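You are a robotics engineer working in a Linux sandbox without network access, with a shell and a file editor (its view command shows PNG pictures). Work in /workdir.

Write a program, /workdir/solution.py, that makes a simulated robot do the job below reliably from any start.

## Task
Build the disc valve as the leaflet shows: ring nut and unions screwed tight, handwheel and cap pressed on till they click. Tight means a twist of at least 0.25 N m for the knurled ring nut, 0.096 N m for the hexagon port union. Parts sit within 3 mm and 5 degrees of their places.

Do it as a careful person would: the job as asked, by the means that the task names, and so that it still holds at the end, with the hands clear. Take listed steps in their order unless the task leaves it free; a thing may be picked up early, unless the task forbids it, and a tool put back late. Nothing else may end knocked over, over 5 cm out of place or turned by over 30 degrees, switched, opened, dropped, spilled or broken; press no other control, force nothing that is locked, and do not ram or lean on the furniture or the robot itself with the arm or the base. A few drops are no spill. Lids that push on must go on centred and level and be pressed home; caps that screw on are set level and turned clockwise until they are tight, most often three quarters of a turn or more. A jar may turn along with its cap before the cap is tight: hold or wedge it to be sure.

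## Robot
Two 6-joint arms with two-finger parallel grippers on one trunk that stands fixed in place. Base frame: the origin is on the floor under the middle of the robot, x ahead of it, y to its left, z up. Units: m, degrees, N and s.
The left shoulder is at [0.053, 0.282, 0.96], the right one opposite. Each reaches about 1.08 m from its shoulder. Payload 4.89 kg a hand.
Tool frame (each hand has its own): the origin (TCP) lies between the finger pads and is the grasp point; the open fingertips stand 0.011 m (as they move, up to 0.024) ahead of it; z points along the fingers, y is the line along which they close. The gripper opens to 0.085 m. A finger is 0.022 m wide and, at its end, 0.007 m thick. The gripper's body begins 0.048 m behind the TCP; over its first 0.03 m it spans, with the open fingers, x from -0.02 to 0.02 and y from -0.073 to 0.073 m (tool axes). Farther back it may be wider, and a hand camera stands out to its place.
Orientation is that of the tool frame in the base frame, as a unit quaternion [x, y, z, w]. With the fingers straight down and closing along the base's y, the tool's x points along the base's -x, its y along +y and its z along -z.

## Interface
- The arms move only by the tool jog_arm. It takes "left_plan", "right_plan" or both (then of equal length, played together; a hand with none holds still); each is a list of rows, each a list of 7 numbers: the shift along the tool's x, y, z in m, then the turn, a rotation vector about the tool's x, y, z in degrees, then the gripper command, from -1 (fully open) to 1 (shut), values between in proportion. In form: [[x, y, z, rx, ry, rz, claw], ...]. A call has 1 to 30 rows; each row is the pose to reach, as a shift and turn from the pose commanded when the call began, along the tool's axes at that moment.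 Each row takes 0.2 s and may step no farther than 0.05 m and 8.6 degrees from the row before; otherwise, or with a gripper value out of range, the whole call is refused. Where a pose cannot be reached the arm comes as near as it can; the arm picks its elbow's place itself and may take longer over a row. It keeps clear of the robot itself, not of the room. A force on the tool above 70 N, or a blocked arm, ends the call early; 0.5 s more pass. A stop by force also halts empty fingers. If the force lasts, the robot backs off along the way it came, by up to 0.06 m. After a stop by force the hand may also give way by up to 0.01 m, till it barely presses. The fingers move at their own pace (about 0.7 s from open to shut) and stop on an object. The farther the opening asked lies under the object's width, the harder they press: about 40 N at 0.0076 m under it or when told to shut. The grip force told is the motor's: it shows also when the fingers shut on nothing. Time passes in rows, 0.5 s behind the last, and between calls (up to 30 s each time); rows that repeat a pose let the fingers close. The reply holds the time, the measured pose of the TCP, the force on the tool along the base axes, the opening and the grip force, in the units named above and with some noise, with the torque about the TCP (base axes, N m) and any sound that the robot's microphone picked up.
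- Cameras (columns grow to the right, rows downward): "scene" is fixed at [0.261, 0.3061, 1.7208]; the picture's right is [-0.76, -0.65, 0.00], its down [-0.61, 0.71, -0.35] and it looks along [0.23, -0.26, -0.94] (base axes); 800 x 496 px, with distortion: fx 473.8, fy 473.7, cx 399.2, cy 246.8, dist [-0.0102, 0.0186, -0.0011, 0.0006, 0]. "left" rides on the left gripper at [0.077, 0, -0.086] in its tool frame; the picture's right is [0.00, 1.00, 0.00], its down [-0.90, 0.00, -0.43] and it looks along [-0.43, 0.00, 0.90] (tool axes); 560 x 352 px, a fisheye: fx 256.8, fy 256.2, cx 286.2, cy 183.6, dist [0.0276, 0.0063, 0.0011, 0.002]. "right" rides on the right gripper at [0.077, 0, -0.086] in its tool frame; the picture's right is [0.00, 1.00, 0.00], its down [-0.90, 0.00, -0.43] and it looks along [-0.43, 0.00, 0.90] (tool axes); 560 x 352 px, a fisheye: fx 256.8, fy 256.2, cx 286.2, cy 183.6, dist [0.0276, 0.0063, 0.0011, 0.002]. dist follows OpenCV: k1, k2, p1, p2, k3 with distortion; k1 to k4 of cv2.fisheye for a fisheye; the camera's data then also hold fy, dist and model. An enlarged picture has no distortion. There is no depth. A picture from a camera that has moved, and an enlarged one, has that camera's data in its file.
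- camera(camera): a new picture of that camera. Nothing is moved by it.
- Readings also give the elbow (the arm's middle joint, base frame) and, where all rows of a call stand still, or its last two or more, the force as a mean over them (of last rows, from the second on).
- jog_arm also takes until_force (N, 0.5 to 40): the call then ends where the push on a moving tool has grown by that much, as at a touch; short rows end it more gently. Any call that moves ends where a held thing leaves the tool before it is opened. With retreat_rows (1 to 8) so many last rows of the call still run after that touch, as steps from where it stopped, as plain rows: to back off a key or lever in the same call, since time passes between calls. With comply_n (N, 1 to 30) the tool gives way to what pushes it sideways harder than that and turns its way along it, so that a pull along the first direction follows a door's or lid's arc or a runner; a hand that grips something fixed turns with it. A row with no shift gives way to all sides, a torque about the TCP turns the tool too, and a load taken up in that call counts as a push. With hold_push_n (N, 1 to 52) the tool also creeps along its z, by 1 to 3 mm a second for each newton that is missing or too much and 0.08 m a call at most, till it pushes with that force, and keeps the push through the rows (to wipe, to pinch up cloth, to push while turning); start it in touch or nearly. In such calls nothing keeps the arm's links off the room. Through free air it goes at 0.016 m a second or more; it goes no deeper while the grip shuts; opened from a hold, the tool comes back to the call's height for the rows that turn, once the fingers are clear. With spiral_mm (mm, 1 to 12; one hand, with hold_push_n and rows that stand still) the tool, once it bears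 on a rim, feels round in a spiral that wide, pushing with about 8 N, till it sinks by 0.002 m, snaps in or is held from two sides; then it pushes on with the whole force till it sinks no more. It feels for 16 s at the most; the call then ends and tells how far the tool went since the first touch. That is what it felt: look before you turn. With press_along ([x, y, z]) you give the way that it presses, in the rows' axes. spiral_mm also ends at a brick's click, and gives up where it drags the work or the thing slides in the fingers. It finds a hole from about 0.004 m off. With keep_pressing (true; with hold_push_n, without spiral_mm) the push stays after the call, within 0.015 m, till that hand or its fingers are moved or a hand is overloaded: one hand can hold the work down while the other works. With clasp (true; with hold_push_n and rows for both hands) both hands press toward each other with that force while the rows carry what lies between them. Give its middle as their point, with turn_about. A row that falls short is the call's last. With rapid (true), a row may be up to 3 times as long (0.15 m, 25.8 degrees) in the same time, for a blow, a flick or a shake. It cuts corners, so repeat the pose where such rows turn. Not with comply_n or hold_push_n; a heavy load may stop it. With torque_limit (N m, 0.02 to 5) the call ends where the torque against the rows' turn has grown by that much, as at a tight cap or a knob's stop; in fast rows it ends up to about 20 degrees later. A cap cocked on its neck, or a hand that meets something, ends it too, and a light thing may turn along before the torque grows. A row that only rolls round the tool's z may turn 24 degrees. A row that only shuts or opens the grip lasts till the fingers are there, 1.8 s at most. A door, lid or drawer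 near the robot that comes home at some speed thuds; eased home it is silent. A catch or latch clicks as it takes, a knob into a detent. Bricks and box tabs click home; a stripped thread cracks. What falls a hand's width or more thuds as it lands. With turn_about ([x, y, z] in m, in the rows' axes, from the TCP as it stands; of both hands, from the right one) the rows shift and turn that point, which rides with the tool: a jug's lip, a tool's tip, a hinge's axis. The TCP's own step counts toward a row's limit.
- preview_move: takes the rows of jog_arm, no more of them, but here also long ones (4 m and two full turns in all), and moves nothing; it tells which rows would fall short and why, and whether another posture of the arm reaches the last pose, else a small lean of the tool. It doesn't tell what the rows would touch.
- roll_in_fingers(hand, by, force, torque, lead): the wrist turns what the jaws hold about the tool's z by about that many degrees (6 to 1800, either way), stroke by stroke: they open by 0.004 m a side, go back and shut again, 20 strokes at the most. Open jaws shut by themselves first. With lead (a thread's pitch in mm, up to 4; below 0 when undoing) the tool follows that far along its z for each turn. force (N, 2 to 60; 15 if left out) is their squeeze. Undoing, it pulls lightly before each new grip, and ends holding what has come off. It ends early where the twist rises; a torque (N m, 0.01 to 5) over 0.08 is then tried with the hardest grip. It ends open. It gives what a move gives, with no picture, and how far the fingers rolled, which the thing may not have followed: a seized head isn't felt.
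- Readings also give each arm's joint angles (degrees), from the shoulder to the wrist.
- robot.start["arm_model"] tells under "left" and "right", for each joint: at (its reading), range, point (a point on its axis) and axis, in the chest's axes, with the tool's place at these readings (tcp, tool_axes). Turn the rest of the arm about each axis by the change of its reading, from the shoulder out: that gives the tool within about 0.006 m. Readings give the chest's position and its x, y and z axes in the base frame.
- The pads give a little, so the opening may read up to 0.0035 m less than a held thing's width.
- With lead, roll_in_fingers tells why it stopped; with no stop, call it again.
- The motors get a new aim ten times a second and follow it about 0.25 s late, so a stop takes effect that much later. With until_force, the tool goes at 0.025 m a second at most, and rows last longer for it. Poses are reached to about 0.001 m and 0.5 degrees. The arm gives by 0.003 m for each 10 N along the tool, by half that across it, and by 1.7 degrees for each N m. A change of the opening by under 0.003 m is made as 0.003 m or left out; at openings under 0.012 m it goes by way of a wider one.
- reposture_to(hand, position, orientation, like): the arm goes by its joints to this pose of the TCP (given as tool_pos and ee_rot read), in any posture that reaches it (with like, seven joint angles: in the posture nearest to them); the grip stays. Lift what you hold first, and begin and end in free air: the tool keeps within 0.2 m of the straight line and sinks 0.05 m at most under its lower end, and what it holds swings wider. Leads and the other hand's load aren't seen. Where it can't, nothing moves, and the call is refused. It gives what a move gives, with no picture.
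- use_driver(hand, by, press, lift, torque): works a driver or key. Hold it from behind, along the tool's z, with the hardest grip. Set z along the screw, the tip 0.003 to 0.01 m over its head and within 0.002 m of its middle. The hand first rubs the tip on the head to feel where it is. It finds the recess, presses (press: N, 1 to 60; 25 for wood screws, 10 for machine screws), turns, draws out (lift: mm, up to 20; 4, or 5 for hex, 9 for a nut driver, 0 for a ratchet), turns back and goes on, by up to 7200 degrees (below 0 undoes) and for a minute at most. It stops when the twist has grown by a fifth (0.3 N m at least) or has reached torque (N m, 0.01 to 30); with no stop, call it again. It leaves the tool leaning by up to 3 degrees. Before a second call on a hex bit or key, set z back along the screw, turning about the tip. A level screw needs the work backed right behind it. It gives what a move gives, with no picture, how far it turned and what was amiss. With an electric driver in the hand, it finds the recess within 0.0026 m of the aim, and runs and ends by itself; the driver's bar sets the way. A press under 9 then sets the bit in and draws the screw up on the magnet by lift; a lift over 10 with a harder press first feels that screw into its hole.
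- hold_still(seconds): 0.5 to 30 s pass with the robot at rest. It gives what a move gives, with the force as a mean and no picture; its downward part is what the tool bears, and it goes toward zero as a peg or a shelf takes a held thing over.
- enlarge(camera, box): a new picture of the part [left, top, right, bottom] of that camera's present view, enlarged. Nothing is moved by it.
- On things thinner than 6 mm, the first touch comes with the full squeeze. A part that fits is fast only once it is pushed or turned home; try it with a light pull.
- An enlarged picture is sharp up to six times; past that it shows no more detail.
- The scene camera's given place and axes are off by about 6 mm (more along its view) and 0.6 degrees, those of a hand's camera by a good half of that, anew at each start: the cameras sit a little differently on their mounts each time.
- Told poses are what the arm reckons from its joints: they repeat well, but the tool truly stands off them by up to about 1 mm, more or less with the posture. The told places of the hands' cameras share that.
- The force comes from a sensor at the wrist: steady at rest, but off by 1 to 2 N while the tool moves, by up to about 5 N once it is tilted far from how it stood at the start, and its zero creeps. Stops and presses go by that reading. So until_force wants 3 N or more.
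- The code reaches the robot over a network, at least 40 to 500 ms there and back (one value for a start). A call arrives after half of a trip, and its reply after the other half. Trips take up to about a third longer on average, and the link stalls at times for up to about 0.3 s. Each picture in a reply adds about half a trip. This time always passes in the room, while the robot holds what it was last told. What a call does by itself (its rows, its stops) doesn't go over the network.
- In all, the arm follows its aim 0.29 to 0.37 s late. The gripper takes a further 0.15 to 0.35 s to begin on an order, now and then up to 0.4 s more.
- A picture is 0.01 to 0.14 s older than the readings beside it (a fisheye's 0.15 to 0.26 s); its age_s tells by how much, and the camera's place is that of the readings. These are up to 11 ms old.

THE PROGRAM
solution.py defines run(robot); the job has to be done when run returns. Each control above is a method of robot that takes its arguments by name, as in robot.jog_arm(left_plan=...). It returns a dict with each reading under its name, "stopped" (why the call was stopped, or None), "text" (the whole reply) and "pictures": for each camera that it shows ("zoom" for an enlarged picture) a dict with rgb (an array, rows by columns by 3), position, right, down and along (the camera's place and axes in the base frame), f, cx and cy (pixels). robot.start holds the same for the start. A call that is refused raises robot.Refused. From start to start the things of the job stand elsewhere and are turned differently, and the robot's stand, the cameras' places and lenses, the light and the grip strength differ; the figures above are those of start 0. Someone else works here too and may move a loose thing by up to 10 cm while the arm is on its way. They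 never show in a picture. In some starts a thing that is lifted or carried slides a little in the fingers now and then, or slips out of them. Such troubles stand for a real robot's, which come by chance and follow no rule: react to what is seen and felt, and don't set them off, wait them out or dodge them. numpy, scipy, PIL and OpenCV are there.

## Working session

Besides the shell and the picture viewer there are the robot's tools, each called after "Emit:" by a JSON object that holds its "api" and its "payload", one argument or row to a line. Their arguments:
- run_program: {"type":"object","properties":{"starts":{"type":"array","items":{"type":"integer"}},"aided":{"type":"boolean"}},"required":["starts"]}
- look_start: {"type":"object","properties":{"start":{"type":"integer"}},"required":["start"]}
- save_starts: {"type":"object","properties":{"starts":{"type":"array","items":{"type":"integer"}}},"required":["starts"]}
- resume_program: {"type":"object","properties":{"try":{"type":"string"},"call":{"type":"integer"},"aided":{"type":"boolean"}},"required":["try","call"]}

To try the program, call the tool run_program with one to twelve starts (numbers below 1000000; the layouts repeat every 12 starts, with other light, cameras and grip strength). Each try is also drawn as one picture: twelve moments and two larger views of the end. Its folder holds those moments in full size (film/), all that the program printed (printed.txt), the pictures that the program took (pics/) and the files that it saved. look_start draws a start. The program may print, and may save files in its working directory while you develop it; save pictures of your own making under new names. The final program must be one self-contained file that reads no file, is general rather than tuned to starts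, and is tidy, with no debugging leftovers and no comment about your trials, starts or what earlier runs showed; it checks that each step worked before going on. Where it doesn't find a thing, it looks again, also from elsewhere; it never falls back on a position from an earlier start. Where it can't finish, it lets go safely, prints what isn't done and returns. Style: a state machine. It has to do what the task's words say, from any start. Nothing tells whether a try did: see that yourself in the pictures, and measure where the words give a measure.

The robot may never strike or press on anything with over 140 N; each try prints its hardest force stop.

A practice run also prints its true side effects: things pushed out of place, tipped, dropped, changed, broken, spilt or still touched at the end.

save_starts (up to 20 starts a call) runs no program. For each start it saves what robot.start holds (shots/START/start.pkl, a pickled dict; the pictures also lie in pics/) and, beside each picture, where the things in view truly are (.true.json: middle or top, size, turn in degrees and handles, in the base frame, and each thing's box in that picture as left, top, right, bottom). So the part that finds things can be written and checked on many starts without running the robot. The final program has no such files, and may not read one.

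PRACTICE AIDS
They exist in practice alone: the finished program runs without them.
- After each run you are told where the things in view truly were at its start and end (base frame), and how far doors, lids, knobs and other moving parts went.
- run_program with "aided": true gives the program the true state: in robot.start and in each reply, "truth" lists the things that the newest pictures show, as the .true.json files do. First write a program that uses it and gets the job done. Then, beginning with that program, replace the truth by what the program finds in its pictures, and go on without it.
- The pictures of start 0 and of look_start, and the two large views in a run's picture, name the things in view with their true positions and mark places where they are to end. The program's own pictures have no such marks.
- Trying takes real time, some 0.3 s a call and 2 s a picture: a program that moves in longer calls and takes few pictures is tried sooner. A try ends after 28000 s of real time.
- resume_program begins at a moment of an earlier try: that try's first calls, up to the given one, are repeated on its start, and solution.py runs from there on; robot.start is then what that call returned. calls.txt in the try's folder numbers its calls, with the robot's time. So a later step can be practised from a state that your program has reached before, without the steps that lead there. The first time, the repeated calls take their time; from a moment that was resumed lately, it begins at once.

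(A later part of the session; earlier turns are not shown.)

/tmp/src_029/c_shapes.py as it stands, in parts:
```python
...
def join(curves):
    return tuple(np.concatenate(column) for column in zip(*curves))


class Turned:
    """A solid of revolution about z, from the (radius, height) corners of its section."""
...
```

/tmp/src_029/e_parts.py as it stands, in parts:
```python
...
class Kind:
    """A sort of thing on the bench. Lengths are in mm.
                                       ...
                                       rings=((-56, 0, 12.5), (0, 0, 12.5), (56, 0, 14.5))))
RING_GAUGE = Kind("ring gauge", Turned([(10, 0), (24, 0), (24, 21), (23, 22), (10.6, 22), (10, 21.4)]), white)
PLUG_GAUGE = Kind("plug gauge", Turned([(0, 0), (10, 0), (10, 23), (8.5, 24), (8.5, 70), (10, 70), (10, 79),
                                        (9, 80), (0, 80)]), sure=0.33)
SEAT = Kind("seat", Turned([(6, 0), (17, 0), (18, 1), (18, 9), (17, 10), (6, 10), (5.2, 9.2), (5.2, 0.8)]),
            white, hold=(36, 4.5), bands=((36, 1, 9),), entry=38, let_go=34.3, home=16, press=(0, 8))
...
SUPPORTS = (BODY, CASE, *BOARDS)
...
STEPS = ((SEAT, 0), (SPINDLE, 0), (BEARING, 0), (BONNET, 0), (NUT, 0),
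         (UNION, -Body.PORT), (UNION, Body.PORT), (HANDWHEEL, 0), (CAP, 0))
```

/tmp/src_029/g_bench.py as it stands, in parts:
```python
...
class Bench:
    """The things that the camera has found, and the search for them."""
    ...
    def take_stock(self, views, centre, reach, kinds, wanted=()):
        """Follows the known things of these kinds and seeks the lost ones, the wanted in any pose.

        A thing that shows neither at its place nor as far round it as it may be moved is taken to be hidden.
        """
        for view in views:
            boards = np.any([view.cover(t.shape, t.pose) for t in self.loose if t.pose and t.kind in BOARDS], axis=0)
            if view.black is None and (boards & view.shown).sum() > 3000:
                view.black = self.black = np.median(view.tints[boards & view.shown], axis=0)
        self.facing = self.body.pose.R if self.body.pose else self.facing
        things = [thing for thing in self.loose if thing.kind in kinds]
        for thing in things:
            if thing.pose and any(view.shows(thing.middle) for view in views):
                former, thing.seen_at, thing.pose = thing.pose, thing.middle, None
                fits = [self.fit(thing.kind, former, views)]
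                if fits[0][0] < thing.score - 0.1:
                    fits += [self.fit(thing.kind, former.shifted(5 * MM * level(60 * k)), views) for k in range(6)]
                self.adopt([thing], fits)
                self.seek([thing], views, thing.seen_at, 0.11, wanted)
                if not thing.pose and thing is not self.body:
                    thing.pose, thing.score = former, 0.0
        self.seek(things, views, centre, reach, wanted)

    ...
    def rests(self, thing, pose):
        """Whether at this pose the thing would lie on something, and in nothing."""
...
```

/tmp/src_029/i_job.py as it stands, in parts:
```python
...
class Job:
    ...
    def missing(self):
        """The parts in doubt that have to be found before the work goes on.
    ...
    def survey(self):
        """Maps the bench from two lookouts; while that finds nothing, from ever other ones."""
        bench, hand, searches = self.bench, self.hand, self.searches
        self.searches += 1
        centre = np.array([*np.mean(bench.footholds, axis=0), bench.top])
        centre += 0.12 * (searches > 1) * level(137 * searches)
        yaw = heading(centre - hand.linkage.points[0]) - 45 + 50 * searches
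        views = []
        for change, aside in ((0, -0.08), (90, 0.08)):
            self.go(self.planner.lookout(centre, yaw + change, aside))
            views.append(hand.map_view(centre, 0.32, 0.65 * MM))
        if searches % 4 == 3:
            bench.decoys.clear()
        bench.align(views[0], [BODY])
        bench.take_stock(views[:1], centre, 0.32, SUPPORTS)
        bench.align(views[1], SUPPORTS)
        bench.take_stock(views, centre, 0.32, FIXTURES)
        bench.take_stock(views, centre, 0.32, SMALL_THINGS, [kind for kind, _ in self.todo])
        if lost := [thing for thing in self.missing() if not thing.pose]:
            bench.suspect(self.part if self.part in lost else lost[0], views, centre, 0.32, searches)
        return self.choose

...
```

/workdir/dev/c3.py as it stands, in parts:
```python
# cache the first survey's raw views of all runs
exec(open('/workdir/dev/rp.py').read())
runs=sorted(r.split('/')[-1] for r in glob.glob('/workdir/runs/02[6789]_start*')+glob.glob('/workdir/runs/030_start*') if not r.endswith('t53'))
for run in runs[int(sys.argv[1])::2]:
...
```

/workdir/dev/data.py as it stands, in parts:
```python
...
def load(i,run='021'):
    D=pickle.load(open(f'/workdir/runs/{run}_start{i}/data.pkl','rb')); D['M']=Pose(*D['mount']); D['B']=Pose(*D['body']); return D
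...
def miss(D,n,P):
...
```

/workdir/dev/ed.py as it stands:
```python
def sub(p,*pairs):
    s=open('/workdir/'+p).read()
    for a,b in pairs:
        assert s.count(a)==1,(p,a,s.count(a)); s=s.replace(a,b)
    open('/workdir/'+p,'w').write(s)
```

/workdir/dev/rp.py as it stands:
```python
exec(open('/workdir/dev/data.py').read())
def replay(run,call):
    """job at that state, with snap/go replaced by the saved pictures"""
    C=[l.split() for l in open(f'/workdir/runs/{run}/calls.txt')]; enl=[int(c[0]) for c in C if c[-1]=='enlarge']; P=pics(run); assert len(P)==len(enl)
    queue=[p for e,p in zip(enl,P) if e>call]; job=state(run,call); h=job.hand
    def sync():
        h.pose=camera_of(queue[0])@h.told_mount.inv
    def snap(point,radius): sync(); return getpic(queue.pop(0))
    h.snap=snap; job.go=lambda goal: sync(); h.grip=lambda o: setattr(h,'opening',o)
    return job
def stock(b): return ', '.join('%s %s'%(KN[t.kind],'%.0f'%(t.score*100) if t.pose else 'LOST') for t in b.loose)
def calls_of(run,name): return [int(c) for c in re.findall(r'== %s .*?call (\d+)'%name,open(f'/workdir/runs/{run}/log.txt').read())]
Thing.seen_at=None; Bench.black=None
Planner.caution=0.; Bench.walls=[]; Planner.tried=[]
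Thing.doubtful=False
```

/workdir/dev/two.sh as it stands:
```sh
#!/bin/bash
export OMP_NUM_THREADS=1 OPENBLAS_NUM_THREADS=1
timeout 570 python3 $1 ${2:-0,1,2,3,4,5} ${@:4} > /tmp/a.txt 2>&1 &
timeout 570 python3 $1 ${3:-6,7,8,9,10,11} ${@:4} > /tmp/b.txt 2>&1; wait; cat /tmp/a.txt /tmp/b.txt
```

```bash
cd /workdir; cp -r src /tmp/src_030; cat > /tmp/e.py <<'EOF'
exec(open('/workdir/dev/ed.py').read())
sub('/workdir/src/e_parts.py',
('''RING_GAUGE = Kind("ring gauge", Turned([(10, 0), (24, 0), (24, 21), (23, 22), (10.6, 22), (10, 21.4)]), white)
PLUG_GAUGE = Kind("plug gauge", Turned([(0, 0), (10, 0), (10, 23), (8.5, 24), (8.5, 70), (10, 70), (10, 79),
                                        (9, 80), (0, 80)]), sure=0.33)
''','''RING_GAUGE = Kind("ring gauge", Turned([(10.4, 0), (24, 0), (24, 21), (23.1, 22), (10.4, 22)], smooth=(1, 2)), white)
PLUG_GAUGE = Kind("plug gauge", Turned([(0, 0), (10, 0), (10, 24), (9.5, 25), (8.7, 25), (8.7, 71), (10, 71),
                                        (10, 79), (9.1, 80), (0, 80)], smooth=(1, 2, 4, 7)), sure=0.35)
'''))
sub('/workdir/src/g_bench.py',
('''                if fits[0][0] < thing.score - 0.1:
''','''                if fits[0][0] < thing.score - 0.1 or thing.kind in SUPPORTS:
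'''))
sub('/workdir/src/i_job.py',
('''        if lost := [thing for thing in self.missing() if not thing.pose]:
''','''        if self.searches < 3 and not all(thing.pose for thing in bench.loose if thing.kind not in dict(STEPS)):
            return self.survey
        if lost := [thing for thing in self.missing() if not thing.pose]:
'''),
('''"""Maps the bench from two lookouts; while that finds nothing, from ever other ones."""''',
 '''"""Maps the bench from two lookouts; while a part or an obstacle is not found, from ever other ones."""'''))
EOF
python3 /tmp/e.py; cat > dev/c5.py <<'EOF'
exec(open('/workdir/dev/rp.py').read())
runs=sorted(r.split('/')[-1] for r in glob.glob('/workdir/runs/02[6789]_start*')+glob.glob('/workdir/runs/03*_start*') if not r.endswith('t53'))
fit0=Bench.fit
for run in runs[int(sys.argv[1])::2]:
    n=int(run.split('start')[1]); D=load(n%12); call=calls_of(run,'survey')[0]
    job=replay(run,call); b=job.bench; b.decoys=[]; t0=time.time(); F={}
    def fit(self,kind,guess,views):
        r=fit0(self,kind,guess,views)
        if kind in(RING_GAUGE,PLUG_GAUGE) and miss(D,KN[kind],r[2])[0]>20: F.setdefault(kind,[]).append(r)
        return r
    Bench.fit=fit
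    job.survey()
    out=[]; zs=[]
    for t in b.loose:
        k=KN[t.kind]
        if k in('leaflet','body'): continue
        if k in('case','big','small'): out.append('%s %.0f'%(k,t.score*100)); continue
        if not t.pose: out.append(k+' LOST'); continue
        e=miss(D,k,t.pose); zs.append(e[0])
        if e[0]>6 or k in('union','ring','plug'): out.append('%s %.0f(%.0f)'%(k,t.score*100,e[0]))
        if t.kind in F: out[-1]+=' F%.0f/%.0f'%(100*max(r[0] for r in F[t.kind]),100*max([r[0] for r in F[t.kind] if b.rests(t,r[2])],default=0))
    print(run,n%12,', '.join(out),'med %.1f'%np.median(zs),'%.0fs'%(time.time()-t0),flush=True)
EOF
dev/two.sh dev/c5.py 0 1
```

```text
026_start12 0 case 81, big 63, small 49, ring 49(2) F29/0, plug 39(1) F25/22, union 38(3), union 37(1) med 1.7 14s
026_start17 5 case 90, big 72, small 56, ring 54(1) F21/14, plug 48(0) F37/24, union 39(3), union 32(4) med 1.1 22s
026_start29 5 case 87, big 71, small 52, ring 56(1) F19/14, plug 48(1) F29/21, union 52(1), union 41(1) med 1.1 14s
026_start32 8 case 89, big 73, small 52, ring 45(2) F25/0, plug 42(1) F31/31, union 35(4), union 27(2) med 1.3 15s
027_start40 4 case 88, big 70, small 57, ring 49(2) F22/8, plug 45(1) F23/22, union 45(1), union 34(4) med 1.2 15s
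027_start42 6 case 89, big 76, small 60, ring 49(2) F24/0, plug 47(1) F23/23, union 39(3), union 30(3) med 0.9 14s
027_start44 8 case 90, big 67, small 47, ring 45(1) F27/0, plug 40(1) F31/31, union 33(4), union 32(4) med 0.9 12s
027_start46 10 case 87, big 67, small 49, ring 50(1) F30/0, plug 44(1) F26/15, union 37(3), union 32(2) med 1.0 12s
027_start48 0 case 86, big 70, small 63, ring 53(1) F28/0, plug 47(1) F29/0, union 43(1), union 29(8) med 1.2 13s
028_start46 10 case 87, big 67, small 49, ring 49(1) F31/0, plug 42(1) F25/14, union 37(4), union 32(2) med 1.1 13s
028_start51 3 case 90, big 74, small 62, ring 44(1) F21/0, plug 48(1) F41/41, union 45(1), union 35(17) med 1.4 14s
028_start54 6 case 87, big 69, small 48, ring 50(2) F24/0, plug 35(1) F23/23, union 37(2), union 29(4) med 1.1 13s
028_start56 8 case 90, big 71, small 51, ring 47(1) F31/0, plug 36(1) F38/29, union 45(1), union 34(4) med 1.0 13s
028_start61 1 case 88, big 73, small 63, ring 55(1) F23/0, plug 48(1) F26/21, union 47(1), union 37(4) med 0.6 19s
029_start54 6 case 88, big 69, small 48, ring 49(2) F25/0, plug 37(1) F23/20, union 37(2), union 35(3) med 1.4 11s
029_start59 11 case 87, big 66, small 45, ring 52(2) F23/0, spindle LOST, plug 42(1) F22/20, union 46(1), union 42(1) med 1.1 46s
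029_start62 2 case 84, big 62, small 56, ring 44(1) F29/0, plug 37(1) F35/28, union 44(0), union 38(4) med 1.2 16s
029_start64 4 case 86, big 71, small 59, ring 50(1) F33/12, plug 44(1) F23/23, union 46(1), union 35(4) med 1.1 15s
030_start66 6 case 87, big 71, small 48, ring 43(1) F28/9, plug 39(1) F24/24, union 36(3), union 27(4) med 1.4 14s
030_start68 8 case 62, big 59, small 47, ring LOST, spindle 46(8), plug 36(7) F23/23, union 29(9), union 25(6) med 4.2 14s
030_start70 10 case 80, big 66, small 48, ring 46(4) F27/12, plug LOST, union 38(3), union 35(3) med 2.8 14s
030_start73 1 case 86, big 71, small 60, ring 51(1) F24/0, plug 48(0) F26/21, union 45(1), union 43(1) med 1.0 20s
026_start15 3 case 89, big 73, small 55, ring 49(1) F30/15, plug 45(0) F30/28, union 43(1), union 23(88) med 1.1 13s
026_start25 1 case 89, big 68, small 69, ring 44(2) F30/0, plug 44(1) F36/36, union 46(1), union 32(7) med 0.9 20s
026_start30 6 case 86, big 72, small 51, ring 53(1) F28/9, plug 39(2) F23/21, union 36(3), union 31(4) med 1.8 13s
026_start35 11 case 84, big 68, small 51, ring 48(1) F30/0, plug 45(1) F23/20, union 51(1), union 47(2) med 1.1 14s
027_start41 5 case 88, big 72, small 61, ring 56(1) F21/14, plug 48(0) F36/24, union 55(1), union 32(4) med 1.0 15s
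027_start43 7 case 83, big 70, small 47, ring 49(1) F21/0, plug 38(0) F23/22, cap LOST, union 46(2), union 43(1) med 1.2 20s
027_start45 9 case 88, big 67, small 58, ring 52(2) F29/0, plug 44(2) F34/18, union 39(1), union 35(7) med 1.7 21s
027_start47 11 case 87, big 70, small 58, ring 51(1) F27/0, plug 44(1) F22/22, union 53(1), union 50(1) med 1.3 13s
027_start50 2 case 84, big 63, small 56, ring 44(2) F22/0, plug 36(1) F28/28, union 42(1), union 32(5) med 1.1 13s
028_start48 0 case 87, big 70, small 56, ring 54(1) F32/0, plug 49(1) F27/15, union 36(3), union 30(7) med 1.3 12s
028_start52 4 case 86, big 69, small 51, ring 46(3) F23/0, plug 39(2) F23/23, union 42(1), union 35(4) med 1.3 13s
028_start55 7 case 85, big 73, small 44, ring 52(1) F28/0, plug 42(1) F38/22, union 46(1), union 42(1) med 0.9 17s
028_start57 9 case 87, big 64, small 50, ring 46(3) F25/0, plug 40(2) F30/19, union 36(2), union 35(8) med 1.7 19s
029_start48 0 case 86, big 69, small 62, ring 51(1) F27/0, plug 49(1) F30/26, union 43(2), union 31(2) med 1.4 11s
029_start58 10 case 85, big 66, small 51, ring 55(3) F27/13, plug 43(2) F20/19, union 46(2), union 38(2) med 1.6 13s
029_start60 0 case 87, big 66, small 53, ring 52(2) F27/0, plug 39(1) F27/27, union 39(2), union 34(7) med 1.5 13s
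029_start63 3 case 89, big 72, small 59, ring 47(2) F25/0, plug 38(1) F27/27, union 42(2), union 40(1) med 1.3 14s
030_start65 5 case 83, big 67, small 47, ring 52(2) F25/13, plug 43(1) F33/17, union 46(1), union 35(1) med 0.9 15s
030_start67 7 case 86, big 67, small 41, ring 45(1) F27/0, plug 37(1) F22/22, cap 26(446), union 43(2), union 41(1) med 1.4 24s
030_start69 9 case 87, big 69, small 58, ring 50(1) F23/0, plug 49(1) F37/23, union 42(1), union 37(3) med 1.2 21s
030_start71 11 case 86, big 67, small 43, ring 52(1) F27/0, plug 40(1) F21/19, union 49(1), union 44(1) med 1.0 13sTraceback (most recent call last):
  File "/tmp/e.py", line 2, in <module>
    sub('/workdir/src/e_parts.py',
    ~~~^^^^^^^^^^^^^^^^^^^^^^^^^^^
    ('''RING_GAUGE = Kind("ring gauge", Turned([(10, 0), (24, 0), (24, 21), (23, 22), (10.6, 22), (10, 21.4)]), white)
    ^^^^^^^^^^^^^^^^^^^^^^^^^^^^^^^^^^^^^^^^^^^^^^^^^^^^^^^^^^^^^^^^^^^^^^^^^^^^^^^^^^^^^^^^^^^^^^^^^^^^^^^^^^^^^^^^^^
    ...<4 lines>...
                                            (10, 79), (9.1, 80), (0, 80)], smooth=(1, 2, 4, 7)), sure=0.35)
                                            ^^^^^^^^^^^^^^^^^^^^^^^^^^^^^^^^^^^^^^^^^^^^^^^^^^^^^^^^^^^^^^^
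    '''))
    ^^^^^
  File "<string>", line 2, in sub
FileNotFoundError: [Errno 2] No such file or directory: '/workdir//workdir/src/e_parts.py'
```

```bash
cd /workdir; sed -i "s#'/workdir/src#'src#" /tmp/e.py; python3 /tmp/e.py && dev/two.sh dev/c5.py 0 1
```

```text
026_start12 0 case 81, big 64, small 50, ring 65(1) F29/22, plug 52(1) F30/19, union 38(3), union 37(1) med 1.7 16s
026_start17 5 case 90, big 72, small 58, ring 69(1) F27/12, plug 57(1) F30/27, union 38(3), union 33(2) med 1.1 15s
026_start29 5 case 87, big 71, small 53, ring 66(1) F24/12, plug 58(1) F33/27, union 52(1), union 40(1) med 1.1 14s
026_start32 8 case 89, big 73, small 52, ring 63(2) F27/0, plug 52(2) F27/22, union 35(4), union 27(2) med 1.2 14s
027_start40 4 case 88, big 70, small 57, ring 62(1) F25/10, plug 57(1) F24/23, union 45(2), union 35(4) med 1.2 14s
027_start42 6 case 90, big 75, small 60, ring 69(1) F20/11, plug 61(0) F24/24, union 40(3), union 30(6) med 1.0 14s
027_start44 8 case 90, big 68, small 48, ring 56(1) F26/0, plug 48(2) F33/32, union 33(4), union 31(3) med 1.1 15s
027_start46 10 case 87, big 67, small 49, ring 67(1) F31/17, plug 53(1) F24/19, union 37(3), union 32(2) med 1.3 14s
027_start48 0 case 86, big 70, small 64, ring 74(1) F36/0, plug 59(2) F31/21, union 43(1), union 29(8) med 1.3 15s
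028_start46 10 case 87, big 67, small 49, ring 68(1) F24/0, plug 53(1) F20/18, union 32(1), union 25(5) med 1.0 14s
028_start51 3 case 90, big 74, small 62, ring 64(1) F30/0, plug 57(1) F36/36, union 46(1), union 35(17) med 1.2 15s
028_start54 6 case 87, big 69, small 48, ring 71(1) F22/0, plug 50(2) F23/23, union 37(2), union 28(4) med 1.3 14s
028_start56 8 case 90, big 71, small 51, ring 61(1) F29/0, plug 47(2) F34/25, union 45(1), union 34(4) med 0.9 14s
028_start61 1 case 88, big 73, small 63, ring 64(1) F23/12, plug 60(0) F24/24, union 47(1), union 37(4) med 0.7 22s
029_start54 6 case 88, big 69, small 48, ring 71(1) F22/10, plug 54(1) F24/24, union 36(2), union 35(3) med 1.4 15s
029_start59 11 case 87, big 66, small 45, ring 65(1) F30/0, spindle LOST, plug 54(1) F25/18, union 46(1), union 42(1) med 1.2 44s
029_start62 2 case 84, big 63, small 56, ring 62(2) F31/0, plug 44(1) F28/28, union 44(0), union 38(4) med 1.2 15s
029_start64 4 case 86, big 71, small 59, ring 67(1) F26/15, plug 57(1) F24/24, union 47(1), union 34(4) med 1.0 14s
030_start66 6 case 88, big 71, small 48, ring 57(2) F22/10, plug 56(1) F22/21, union 36(3), union 26(6) med 1.7 14s
030_start68 8 case 81, big 64, small 45, ring 54(3) F30/0, spindle 39(11), plug 44(2) F31/30, union 33(4), union 27(5) med 1.7 15s
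030_start70 10 case 80, big 66, small 49, ring 58(4) F31/16, plug 36(3) F20/19, union 37(3), union 35(3) med 2.7 15s
030_start73 1 case 86, big 72, small 60, ring 65(1) F28/12, plug 61(1) F24/23, union 45(1), union 43(1) med 1.0 21s
026_start15 3 case 89, big 73, small 56, ring 63(1) F26/0, plug 51(1) F30/20, union 43(1), union 27(5) med 1.1 14s
026_start25 1 case 89, big 69, small 69, ring 59(2) F32/0, plug 42(3) F29/29, union 47(1), union 32(7) med 1.3 23s
026_start30 6 case 86, big 72, small 51, ring 72(1) F24/10, plug 57(1) F24/24, union 34(4), union 25(6) med 1.9 14s
026_start35 11 case 84, big 68, small 51, ring 68(1) F28/0, plug 59(1) F22/22, union 50(1), union 48(2) med 1.1 14s
027_start41 5 case 88, big 73, small 62, ring 67(1) F22/18, plug 60(1) F34/27, union 55(1), union 32(4) med 1.3 14s
027_start43 7 case 83, big 70, small 47, ring 69(1) F27/0, plug 57(1) F24/24, cap LOST, union 46(2), union 43(1) med 1.2 19s
027_start45 9 case 88, big 67, small 58, ring 70(2) F32/0, plug 54(1) F31/25, union 39(1), union 35(7) med 1.2 22s
027_start47 11 case 87, big 70, small 59, ring 71(1) F25/0, plug 57(1) F24/21, union 52(1), union 50(1) med 1.1 15s
027_start50 2 case 84, big 63, small 56, ring 60(1) F28/0, plug 43(1) F27/25, union 42(1), union 32(5) med 1.1 15s
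028_start48 0 case 87, big 70, small 56, ring 69(1) F32/0, plug 61(1) F31/30, union 41(2), union 30(7) med 1.2 14s
028_start52 4 case 86, big 69, small 50, ring 58(2) F24/0, plug 50(1) F25/25, union 42(1), union 35(4) med 1.2 14s
028_start55 7 case 87, big 75, small 42, ring 74(0) F25/0, plug 56(1) F34/27, union 45(0), union 41(1) med 0.6 19s
028_start57 9 case 87, big 64, small 50, ring 63(3) F28/0, plug 49(2) F32/24, union 36(2), union 34(8) med 1.9 22s
029_start48 0 case 86, big 70, small 63, ring 72(1) F34/0, plug 60(2) F34/32, union 43(2), union 31(2) med 1.1 15s
029_start58 10 case 85, big 66, small 51, ring 75(2) F31/0, plug 56(2) F23/20, union 46(2), union 37(2) med 1.6 15s
029_start60 0 case 87, big 66, small 53, ring 69(2) F35/0, plug 55(1) F32/32, union 39(2), union 34(7) med 1.6 15s
029_start63 3 case 88, big 73, small 60, ring 61(1) F23/0, plug 44(1) F32/29, union 42(2), union 40(1) med 1.3 14s
030_start65 5 case 83, big 67, small 47, ring 67(1) F24/16, plug 54(1) F28/28, union 46(1), union 26(4) med 0.9 15s
030_start67 7 case 86, big 67, small 41, ring 66(1) F26/0, plug 56(1) F23/23, cap 27(446), union 38(2), union 31(3) med 1.7 23s
030_start69 9 case 87, big 70, small 58, ring 67(1) F24/0, plug 56(2) F34/24, union 43(1), union 37(3) med 1.2 16s
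030_start71 11 case 85, big 67, small 44, ring 74(1) F30/0, plug 55(1) F20/20, union 48(1), union 43(1) med 0.9 15s
```

```bash
cd /workdir; python3 dev/c2.py 030_start70,030_start68; grep mount runs/030_start*/log.txt
```

```text
   align body 0.66 [-0.3387 -0.7952] 0.02
  cam [0.548  0.0462 1.279 ] moved [0.0328 0.0765 0.0139] [ 0.0777 -0.0333  0.0103]
   align body 0.71 [-0.4802  0.0791] 0.19
   align case 0.82 [ 1.2523 -1.5156] 0.47
   align big 0.64 [-0.1228 -0.2512] 0.14
   align small 0.50 [-0.1054 -0.0813] 0.05
  cam [0.6298 0.1817 1.2801] moved [-1.4135  3.0963 -0.8699] [-0.2564 -0.0707  0.3334]
030_start70 leaflet 64, body 70, case 80, big 66, small 49, wheel 68, bonnet 55, ring 58, nut 74, seat 63, spindle 53, bearing 48, plug 36, cap 66, union 37, union 35 top 0.7396319458268598
    body [0.532 0.059] v0 raw/al 0.69 ( 0.0 -0.3) 0.74 ( 0.4  0.5)  v1 raw/al 0.68 (-0.1  0.6) 0.71 (-0.1  0.9) z -7.4
     big [ 0.622 -0.031] v0 raw/al 0.73 ( 0.0  0.5) 0.73 ( 0.3  1.3)  v1 raw/al 0.71 ( 0.3  1.2) 0.73 ( 0.8  1.7) z -0.4
   small [0.439 0.158] v0 raw/al 0.50 (-0.6 -0.4) 0.50 (-0.2  0.4)  v1 raw/al 0.50 (-0.2  0.4) 0.49 (-0.5 -0.0) z -0.4
    case [0.74  0.171] v0 raw/al 0.82 (-3.0  2.1) 0.83 (-2.6  3.0)  v1 raw/al 0.77 (-1.3  1.6) 0.72 (-2.1  2.9) z -0.5
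   wheel [ 0.549 -0.055] v0 raw/al 0.57 (-0.7 -0.2) 0.57 (-0.3  0.6)  v1 raw/al 0.64 (-0.4  0.9) 0.63 ( 0.2  1.2) z -2.3
  bonnet [ 0.649 -0.058] v0 raw/al 0.55 (-0.2  0.4) 0.56 ( 0.2  1.2)  v1 raw/al 0.55 ( 0.2  1.5) 0.56 ( 0.8  2.4) z -4.0
    ring [0.655 0.344] v0 raw/al 0.70 (-5.1  1.0) 0.71 (-4.7  2.0)  v1 raw/al 0.75 (-1.8  0.7) 0.75 (-3.6  1.1) z 0.5
     nut [0.607 0.033] v0 raw/al 0.87 (-0.0  0.2) 0.87 ( 0.3  1.0)  v1 raw/al 0.83 ( 0.3  1.3) 0.83 ( 0.3  2.1) z -3.1
    seat [ 0.482 -0.041] v0 raw/al 0.76 (-0.5 -0.5) 0.76 (-0.1  0.3)  v1 raw/al 0.53 ( 0.0  1.0) 0.53 ( 0.6  0.9) z -2.3
 spindle [ 0.601 -0.106] v0 raw/al 0.53 (-0.3  0.6) 0.53 (-0.0  1.4)  v1 raw/al 0.54 ( 0.1  2.0) 0.55 ( 1.0  2.4) z -4.2
 bearing [0.55  0.226] v0 raw/al 0.67 (-0.6  0.5) 0.67 (-0.3  1.4)  v1 raw/al 0.71 (-0.7  1.2) 0.70 (-1.5  1.4) z 1.5
    plug [0.583 0.264] v0 raw/al 0.43 (-1.6 -0.1) 0.42 (-1.3  0.7)  v1 raw/al 0.61 (-0.5  0.7) 0.63 (-1.7  1.2) z -1.3
     cap [0.414 0.025] v0 raw/al 0.70 (-1.4 -1.0) 0.70 (-1.0 -0.2)  v1 raw/al 0.65 (-0.8  0.2) 0.65 (-0.5 -0.2) z -1.0
   align body 0.71 [-1.0957 -0.3914] 0.03
  cam [ 0.575  -0.464   1.2799] moved [0.1095 0.028  0.0399] [ 0.0344 -0.096  -0.0427]
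   align body 0.68 [ 0.405  -1.0954] 0.07
   align case 0.77 [ 0.2247 -1.0578] 0.04
   align big 0.65 [ 0.2841 -1.773 ] 0.13
   align small 0.54 [ 0.2469 -0.6268] 0.03
  cam [ 0.5655 -0.3075  1.28  ] moved [-1.501   0.143  -0.4066] [ 0.0985 -0.1263 -0.0026]
030_start68 leaflet 59, body 71, case 81, big 64, small 45, wheel 54, bonnet 56, ring 54, nut 80, seat 57, spindle 39, bearing 60, plug 44, cap 54, union 33, union 27 top 0.7401487873700726
    body [ 0.505 -0.351] v0 raw/al 0.71 (-1.7 -0.2) 0.71 (-0.7  0.2)  v1 raw/al 0.70 (-0.3 -1.0) 0.69 (-0.5  0.1) z -6.9
     big [ 0.518 -0.462] v0 raw/al 0.75 ( 0.0 -0.0) 0.75 ( 1.0  0.4)  v1 raw/al 0.69 ( 1.3 -1.5) 0.65 ( 1.2  0.1) z 0.1
   small [ 0.518 -0.235] v0 raw/al 0.47 (-1.4 -0.5) 0.47 (-0.3 -0.1)  v1 raw/al 0.57 (-0.0 -0.8) 0.56 (-0.3  0.2) z 0.1
    case [ 0.744 -0.402] v0 raw/al 0.88 (-1.1  1.0) 0.88 (-0.0  1.3)  v1 raw/al 0.77 ( 0.2  0.2) 0.76 (-0.2  1.3) z -0.0
   wheel [ 0.584 -0.216] v0 raw/al 0.60 (-2.1  0.1) 0.60 (-0.9  0.6)  v1 raw/al 0.50 (-0.6 -0.7) 0.49 (-1.0  0.2) z 0.6
  bonnet [ 0.518 -0.5  ] v0 raw/al 0.67 (-0.3 -0.3) 0.67 ( 0.6  0.1)  v1 raw/al 0.49 ( 1.3 -1.1) 0.50 ( 1.0  0.3) z -0.6
    ring [ 0.806 -0.22 ] v0 raw/al 0.66 (-2.2  1.6) 0.67 (-0.8  2.1)  v1 raw/al 0.66 (-0.8  0.5) 0.66 (-1.0  1.6) z 1.4
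     nut [ 0.584 -0.427] v0 raw/al 0.87 (-0.7 -0.2) 0.87 ( 0.3  0.2)  v1 raw/al 0.82 ( 0.8 -0.9) 0.83 ( 0.3  0.2) z -0.1
    seat [ 0.614 -0.495] v0 raw/al 0.69 (-0.4  0.3) 0.69 ( 0.6  0.6)  v1 raw/al 0.54 ( 1.1 -0.6) 0.54 ( 0.7  0.7) z -0.4
 spindle [ 0.45 -0.5 ] v0 raw/al 0.42 ( 1.0  2.2) 0.41 ( 2.7  2.4)  v1 raw/al 0.48 ( 1.3 -1.3) 0.49 ( 1.1  0.0) z 10.5
 bearing [ 0.418 -0.274] v0 raw/al 0.61 (-1.7 -1.1) 0.60 (-0.5 -0.7)  v1 raw/al 0.65 (-0.5 -1.8) 0.65 (-0.6 -0.8) z 0.6
    plug [ 0.699 -0.225] v0 raw/al 0.46 (-3.0  0.2) 0.45 (-1.8  0.6)  v1 raw/al 0.49 (-1.4 -0.6) 0.48 (-1.9  0.3) z 0.7
     cap [ 0.473 -0.175] v0 raw/al 0.57 (-2.6 -1.1) 0.57 (-1.3 -0.6)  v1 raw/al 0.54 (-1.2 -1.6) 0.54 (-1.4 -0.7) z 0.5
runs/030_start65/log.txt:  48.3     mount [ 74.    0.7 -84.1] [400.7  68.9 739.8] rms 0.15
runs/030_start65/log.txt: 340.5    ! jog_arm stopped in row 30 (left hand): the torque grew by the amount asked; the commanded pose is now the measured one
runs/030_start65/log.txt: 640.4    ! jog_arm stopped in row 5 (left hand): the torque grew by the amount asked; the commanded pose is now the measured one
runs/030_start65/log.txt: 924.3    ! jog_arm stopped in row 5 (left hand): the torque grew by the amount asked; the commanded pose is now the measured one
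runs/030_start66/log.txt:  43.5     mount [ 78.7  -1.7 -82.2] [464.5  89.7 740.4] rms 0.15
runs/030_start66/log.txt: 331.0    ! jog_arm stopped in row 30 (left hand): the torque grew by the amount asked; the commanded pose is now the measured one
runs/030_start66/log.txt: 604.8    ! jog_arm stopped in row 5 (left hand): the torque grew by the amount asked; the commanded pose is now the measured one
runs/030_start66/log.txt: 821.0    ! jog_arm stopped in row 5 (left hand): the torque grew by the amount asked; the commanded pose is now the measured one
runs/030_start67/log.txt:  44.3     mount [ 79.1   0.7 -92.1] [485.4  19.5 739.6] rms 0.14
runs/030_start67/log.txt: 393.5    ! jog_arm stopped in row 30 (left hand): the torque grew by the amount asked; the commanded pose is now the measured one
runs/030_start67/log.txt: 630.2    ! jog_arm stopped in row 5 (left hand): the torque grew by the amount asked; the commanded pose is now the measured one
runs/030_start67/log.txt: 849.7    ! jog_arm stopped in row 5 (left hand): the torque grew by the amount asked; the commanded pose is now the measured one
runs/030_start68/log.txt:  45.3     mount [ 79.7   1.6 -87.8] [ 504.4 -350.9  740.1] rms 0.10
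runs/030_start68/log.txt: 345.0    ! jog_arm stopped in row 28 (right hand): the torque grew by the amount asked; the commanded pose is now the measured on
runs/030_start68/log.txt: 594.7    ! jog_arm stopped in row 6 (right hand): the torque grew by the amount asked; the commanded pose is now the measured one
runs/030_start68/log.txt: 825.0    ! jog_arm stopped in row 5 (right hand): the torque grew by the amount asked; the commanded pose is now the measured one
runs/030_start69/log.txt:  42.2     mount [ 78.3   3.1 -88.1] [532.7  59.6 739. ] rms 0.12
runs/030_start69/log.txt: 289.8    ! jog_arm stopped in row 30 (left hand): the torque grew by the amount asked; the commanded pose is now the measured one
runs/030_start69/log.txt: 555.9    ! jog_arm stopped in row 5 (left hand): the torque grew by the amount asked; the commanded pose is now the measured one
runs/030_start69/log.txt: 780.6    ! jog_arm stopped in row 5 (left hand): the torque grew by the amount asked; the commanded pose is now the measured one
runs/030_start70/log.txt:  47.2     mount [ 74.4  -1.1 -80.9] [532.4  59.5 739.6] rms 0.14
runs/030_start70/log.txt: 334.5    ! jog_arm stopped in row 29 (left hand): the torque grew by the amount asked; the commanded pose is now the measured one
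runs/030_start70/log.txt: 627.6    ! jog_arm stopped in row 5 (left hand): the torque grew by the amount asked; the commanded pose is now the measured one
runs/030_start70/log.txt: 891.2    ! jog_arm stopped in row 5 (left hand): the torque grew by the amount asked; the commanded pose is now the measured one
runs/030_start71/log.txt:  43.3     mount [ 77.9  -3.4 -88.7] [476.3  27.2 740.4] rms 0.14
runs/030_start71/log.txt: 296.4    ! jog_arm stopped in row 30 (left hand): the torque grew by the amount asked; the commanded pose is now the measured one
runs/030_start71/log.txt: 565.9    ! jog_arm stopped in row 5 (left hand): the torque grew by the amount asked; the commanded pose is now the measured one
runs/030_start71/log.txt: 788.4    ! jog_arm stopped in row 5 (left hand): the torque grew by the amount asked; the commanded pose is now the measured one
runs/030_start73/log.txt:  42.1     mount [ 75.1  -0.2 -84.5] [491.8   2.  739.5] rms 0.12
runs/030_start73/log.txt: 416.2    ! jog_arm stopped in row 29 (left hand): the torque grew by the amount asked; the commanded pose is now the measured one
runs/030_start73/log.txt: 647.9    ! jog_arm stopped in row 5 (left hand): the torque grew by the amount asked; the commanded pose is now the measured one
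runs/030_start73/log.txt: 955.7    ! jog_arm stopped in row 6 (left hand): the torque grew by the amount asked; the commanded pose is now the measured one
```

```bash
cd /workdir; sed -n 140,299p src/c_shapes.py; cat dev/sim.py; cat dev/a5.py
```

```text
        outer = np.hypot(points[..., 0], points[..., 1]) > 15 * MM
        return super().distance(points, outer * self.dent(np.arctan2(points[..., 1], points[..., 0])))


class Slab:
    """A box that stands on the plane z = 0, with rings and holes (x, y, radius) on its top."""

    period, yaw_step = 360.0, 4.0

    def __init__(self, length, width, height, rings=(), holes=()):
        self.half = np.array([length, width, height]) * MM / 2
        self.height, self.size = height * MM, norm(self.half)
        self.middle = self.half * UP
        self.holes = np.reshape(holes, (-1, 3)) * MM
        outline = [rectangle(*self.half[:2], z, 4 * MM, 5 * MM) for z in (0, self.height)]
        self.skin = join(outline)[0]
        self.creases = join(outline + [circle(r * MM, self.height, 4 * MM, x * MM, y * MM)
                                       for x, y, r in (*rings, *holes)])

    def distance(self, points):
        depth = box_depth(points - self.middle, self.half)
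        for x, y, radius in self.holes:
            depth = np.maximum(depth, radius - np.hypot(points[..., 0] - x, points[..., 1] - y))
        return depth

    def edges(self, eye):
        return self.creases


class Case(Slab):
    """The gauge case: a block with two pockets, and an open tray behind it."""

    TRAY, TRAY_HALF = np.array([0, 30, 30]) * MM, np.array([90, 90, 24]) * MM

    def __init__(self):
        super().__init__(192, 252, 26, holes=((-41.7, -93, 11), (22, -93, 25)))
        points, tangents = rectangle(*self.TRAY_HALF[:2], self.height, 4 * MM)
        self.creases = join([self.creases, (points + self.TRAY * [1, 1, 0], tangents)])

    def distance(self, points):
        return np.maximum(super().distance(points), -box_depth(points - self.TRAY, self.TRAY_HALF))


class Body(Slab):
    """The valve body: a block with a threaded collar round its bore and a port at each end."""

    period, PORT = 180.0, 54 * MM

    def __init__(self):
        super().__init__(132, 50, 24)
        self.collar = Turned([(0, 0), (22.9, 0), (22.9, 24), (22.9, 37.3), (22.1, 38), (19.45, 38),
                              (18.25, 36.8), (18.25, 23.4), (18.25, 16), (0, 16)], 2.0, smooth=(1, 2))
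        self.collar.walls = self.collar.walls[1:]
        sides = [(65.4, 24.4, 24), (66, 25, 23.4), (66, 25, 0.6)]
        curves = [rectangle(*np.array(side) * MM, 2.5 * MM, 5 * MM) for side in sides]
        curves += [circle(r * MM, z * MM, 1.6 * MM, x) for r, z in ((7.4, 24), (6.63, 23.2))
                   for x in (-self.PORT, self.PORT)]
        self.creases = join(curves)

    def distance(self, points):
        x, y, z = np.moveaxis(points, -1, 0)
        holes = np.minimum(np.hypot(x, y) - 20 * MM,
                           np.maximum(np.hypot(np.abs(x) - self.PORT, y) - 6.63 * MM, 14 * MM - z))
        block = np.maximum(super().distance(points) + 0.3 * MM, -holes)
        return np.minimum(block, self.collar.distance(points))

    def edges(self, eye):
        return join([self.creases, self.collar.edges(eye)])


class Leaflet:
    """The card that leans back from its foot on the x axis, and the room behind it."""

    period, yaw_step, middle, size, height = 360.0, 2.0, np.array([0.1, 0.0, 0.0]), 0.5, 0.265
    CARD = Pose(turn([1, 0, 0], 60))

    def __init__(self):
        spacing = 8 * MM
        outline = polyline(np.array([[-210, 90, 0], [-210, 0, 0], [210, 0, 0], [210, 90, 0]]) * MM, 2 * spacing)
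        panels = [polyline(np.array(line) * MM, 2 * spacing)
                  for line in ([[-200, 94.5, 0], [200, 94.5, 0]], [[51, 7, 0], [51, 94, 0]])]
        plan, tangents = join([rectangle(68.7 * MM, 25.8 * MM, 0, spacing), circle(27.5 * MM, 0, spacing),
                               circle(12.2 * MM, 0, spacing)])
        points, tangents = join([outline, *panels, (plan + [126.7 * MM, 45.3 * MM, 0], tangents)])
        self.creases = self.CARD @ points, self.CARD @ tangents
        self.skin = self.CARD @ (np.array([[x, y, 0] for x in (-210, 210) for y in (0, 306)]) * MM)

    def distance(self, points):
        x, y, z = np.moveaxis(points, -1, 0)
        return np.maximum.reduce([points @ self.CARD.z, np.abs(x) - 0.21, z - 0.265, y - 0.2])

    def edges(self, eye):
        return self.creases if angle(eye, self.CARD.z) < 75 else [column[:0] for column in self.creases]


class Balls:
    """The links of an arm that stands still."""

    def __init__(self, centres, radii):
        self.centres, self.radii = centres, radii
        self.middle = centres.mean(0)
        self.size = (np.linalg.norm(centres - self.middle, axis=1) + radii).max()

    def distance(self, points):
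        return (np.linalg.norm(points[..., None, :] - self.centres, axis=-1) - self.radii).min(-1)


def tip_reach(opening):
    """How far the fingertips stand ahead of the TCP at this opening."""
    return math.sqrt(0.0575 ** 2 - (opening / 2 - 0.0055) ** 2) - 0.033


class Gripper:
    """The hand at one opening, as boxes in the tool frame.

    skin holds points on their faces, and margins how much room each of these points wants.
    """

    middle, size = np.array([0.02, 0, -0.07]), 0.12

    def __init__(self, opening):
        g, t = opening / 2 / MM, tip_reach(opening) / MM
        swing = math.atan2(t + 33, g - 5.5) - math.atan2(44, 37) - 0.13
        crank = (30.6 + 32 * math.cos(swing), -83.5 + 32 * math.sin(swing))
        finger = [((g + 3.75, t), (g + 3.75, t - 40), 22, 7.5, 4, 0),
                  ((g + 11, t - 6.5), (g + 11, t - 45), 22, 7, 6, 0),
                  ((g + 1, t - 47), (g + 32, t - 51), 30, 14, 8, 1),
                  ((g + 7.5, t - 44.5), (13, -82), 40, 14, 10, 2),
                  ((g + 25.5, t - 47), (crank[0] + 2, crank[1] - 7), 27, 15, 9, 2),
                  ((30.6, -83.5), crank, 27, 18, 12, 3)]
        self.boxes, self.skin, self.margins = [], np.zeros((0, 3)), np.zeros(0)
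        for start, end, width, thickness, spacing, margin in finger:
            for mirror in (-1, 1):
                a, b = (np.array([0, mirror * y, z]) for y, z in (start, end))
                self.add(turn_onto(UP, a - b), (a + b) / 2, [width, thickness, norm(a - b)], spacing, margin)
        for centre, sizes, tilt in (((0, 0, -70), (34, 50, 44), 0), ((0, 0, -128), (76, 80, 80), 0),
                                    ((-45, 0, -102), (22, 34, 46), 0), ((81, 0, -99), (26, 30, 30), -25.5),
                                    ((54, 0, -114), (40, 20, 10), -25.5)):
            self.add(turn([0, 1, 0], tilt), np.array(centre), sizes, 12, 5)

    def add(self, R, centre, sizes, spacing, margin):
        frame, half = Pose(R, centre * MM), np.array(sizes) * MM / 2
        lines = [np.linspace(-1, 1, math.ceil(size / spacing) + 1) for size in sizes]
        grid = np.stack(np.meshgrid(*lines), -1).reshape(-1, 3)
        points = frame @ (grid[np.abs(grid).max(1) == 1] * half)
        self.boxes.append((frame.inv, half))
        self.skin = np.vstack([self.skin, points])
        self.margins = np.append(self.margins, np.full(len(points), margin * MM))

    def distance(self, points):
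        return np.min([box_depth(inverse @ points, half) for inverse, half in self.boxes], axis=0)


@functools.lru_cache(maxsize=None)
def gripper_of(half_millimetres):
    return Gripper(half_millimetres * MM / 2)


def gripper(opening):
    return gripper_of(round(2 * opening / MM))
# quasi-static resting poses of parts let fall near the valve (geometry only)
exec(open('/workdir/dev/rp.py').read())
rng=np.random.default_rng(int(sys.argv[2])); OUT=[]
def settle(b,t,pose,mu):
    S=t.shape.surface; S=np.vstack([S[rng.choice(len(S),500,replace=False)],t.shape.skin]); S=S[t.shape.distance(S)<.0004]; com=t.shape.surface.mean(0)
    sol=[(s,p) for s,p in b.solids(t) if norm(p@s.middle-pose.p*[1,1,0]-[0,0,b.top])<s.size+.07 and s is not LEAFLET.shape]
    gap=lambda P:b.room(P@S,sol,.01).min()
    def drop(P,n):
        for _ in range(n):
            g=gap(P)
            if g<.00012: break
            P=P.shifted(-g*UP)
        return P
    pose=drop(pose,40); idle=0
    for it in range(1500):
        c=pose@com; k=rng.choice([.3,1,2]); d=rng.normal(0,.0005*k,3)*[1,1,0]; Q=pose.turned(Rotation.from_rotvec(rng.normal(0,.03*k,3)).as_matrix(),c).shifted(d)
        if gap(Q)<-.0001: idle+=1
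        else:
            Q=drop(Q,3)
            if (Q@com)[2]<c[2]-mu*norm(d)-2e-6: pose=Q; idle=0
            else: idle+=1
        if idle>160: break
    return pose
for run in sys.argv[1].split(','):
    run='027_start'+run; L=open(f'/workdir/runs/{run}/log.txt').read()
    for kind in (SEAT,SPINDLE,BEARING,BONNET,NUT,UNION,HANDWHEEL,CAP):
        c=int(re.search(r'== pick %s call (\d+)'%kind.name,L).group(1)); job=replay(run,c); b=job.bench; t=job.part; src=t.middle; o=[]
        for k in range(int(sys.argv[3])):
            p=job.site()+(src-job.site())*rng.choice([0,0,rng.random(),rng.random()])+rng.normal(0,1,3)*rng.choice([.006,.02,.035]); 
            R=Rotation.random(random_state=rng).as_matrix(); P=Pose(R,p-R@t.shape.middle); P=P.shifted((b.top+.14-p[2])*UP)
            P=settle(b,t,P,rng.choice([.02,.1,.25])); OUT.append((run,c,kind.name,P.R,P.p))
            m=b.body.pose.inv@(P@t.shape.middle); o.append('%.0f@(%.0f,%.0f,%.0f)'%(angle(P.z,UP),m[0]*1e3,m[1]*1e3,((P@t.shape.skin)[:,2].min()-b.top)*1e3))
        print(run[-2:],KN[kind],*o,flush=True)
        pickle.dump(OUT,open('/workdir/dev/falls%s.pkl'%sys.argv[2],'wb'))
# planner on the resting poses of dev/falls*.pkl
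exec(open('/workdir/dev/rp.py').read())
KI={k.name:k for k in SMALL_THINGS}; used=[0]; _c=Planner.clutches
def c(s,*a): used[0]=1; return _c(s,*a)
Planner.clutches=c
F=pickle.load(open('/workdir/dev/falls%s.pkl'%sys.argv[1],'rb')) if sys.argv[1] in '12' else None
if F is None:
    F=[]
    for run,call in (('027_start46',101),('027_start48',149)):
        job=replay(run,call); job.planner.plan=lambda *a:(None,None); job.inspect(); F.append((run,call,job.part.kind.name,job.part.pose.R,job.part.pose.p))
sel=[int(x) for x in sys.argv[2].split(',')] if len(sys.argv)>2 and sys.argv[2]!='all' else range(len(F))
for i in sel:
    run,call,name,R,p=F[i]; job=replay(run,call); b=job.bench; t=job.part; P=job.planner; t.pose=Pose(R,p); kind=t.kind; t0=time.time(); steps=[]
    m=b.body.pose.inv@t.middle; tag='%d %s %.0f@(%.0f,%.0f,%.0f)'%(i,KN[kind],angle(t.pose.z,UP),m[0]*1e3,m[1]*1e3,((t.pose@t.shape.skin)[:,2].min()-b.top)*1e3)
    for k in range(5):
        job.hand.pose=job.hand.viewpoint(t.middle,job.hand.yaw,8,.19); used[0]=0
        try: g,rest=P.plan(t,job.site())
        except Trouble: steps.append('FAIL'); break
        if rest is None: steps.append('fit'); break
        steps.append(('C(w%.0f+%.0f,l%.0f,a%.0f)'%(g.width*1e3,(g.opening-g.width)*1e3,angle(g.tool.z,-UP),angle(g.tool.R[:,1],t.pose.z)) if used[0] else '')+'%.0f'%angle(rest.z,UP))
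        a=angle(rest.z,UP); tilt=min((0,kind.lying,180) if kind is not SPINDLE else (106,),key=lambda x:abs(x-a)); tilt=0 if kind is SEAT and tilt==180 else tilt
        low=(rest@t.shape.skin)[:,2].min(); rest=rest.turned(turn_onto(rest.z,turn(np.cross(UP,rest.z),tilt)@UP),rest@t.shape.middle)
        t.pose=rest.shifted((low-(rest@t.shape.skin)[:,2].min())*UP)
    print(tag,'>'.join(steps),'%.0fs'%(time.time()-t0),flush=True)
```

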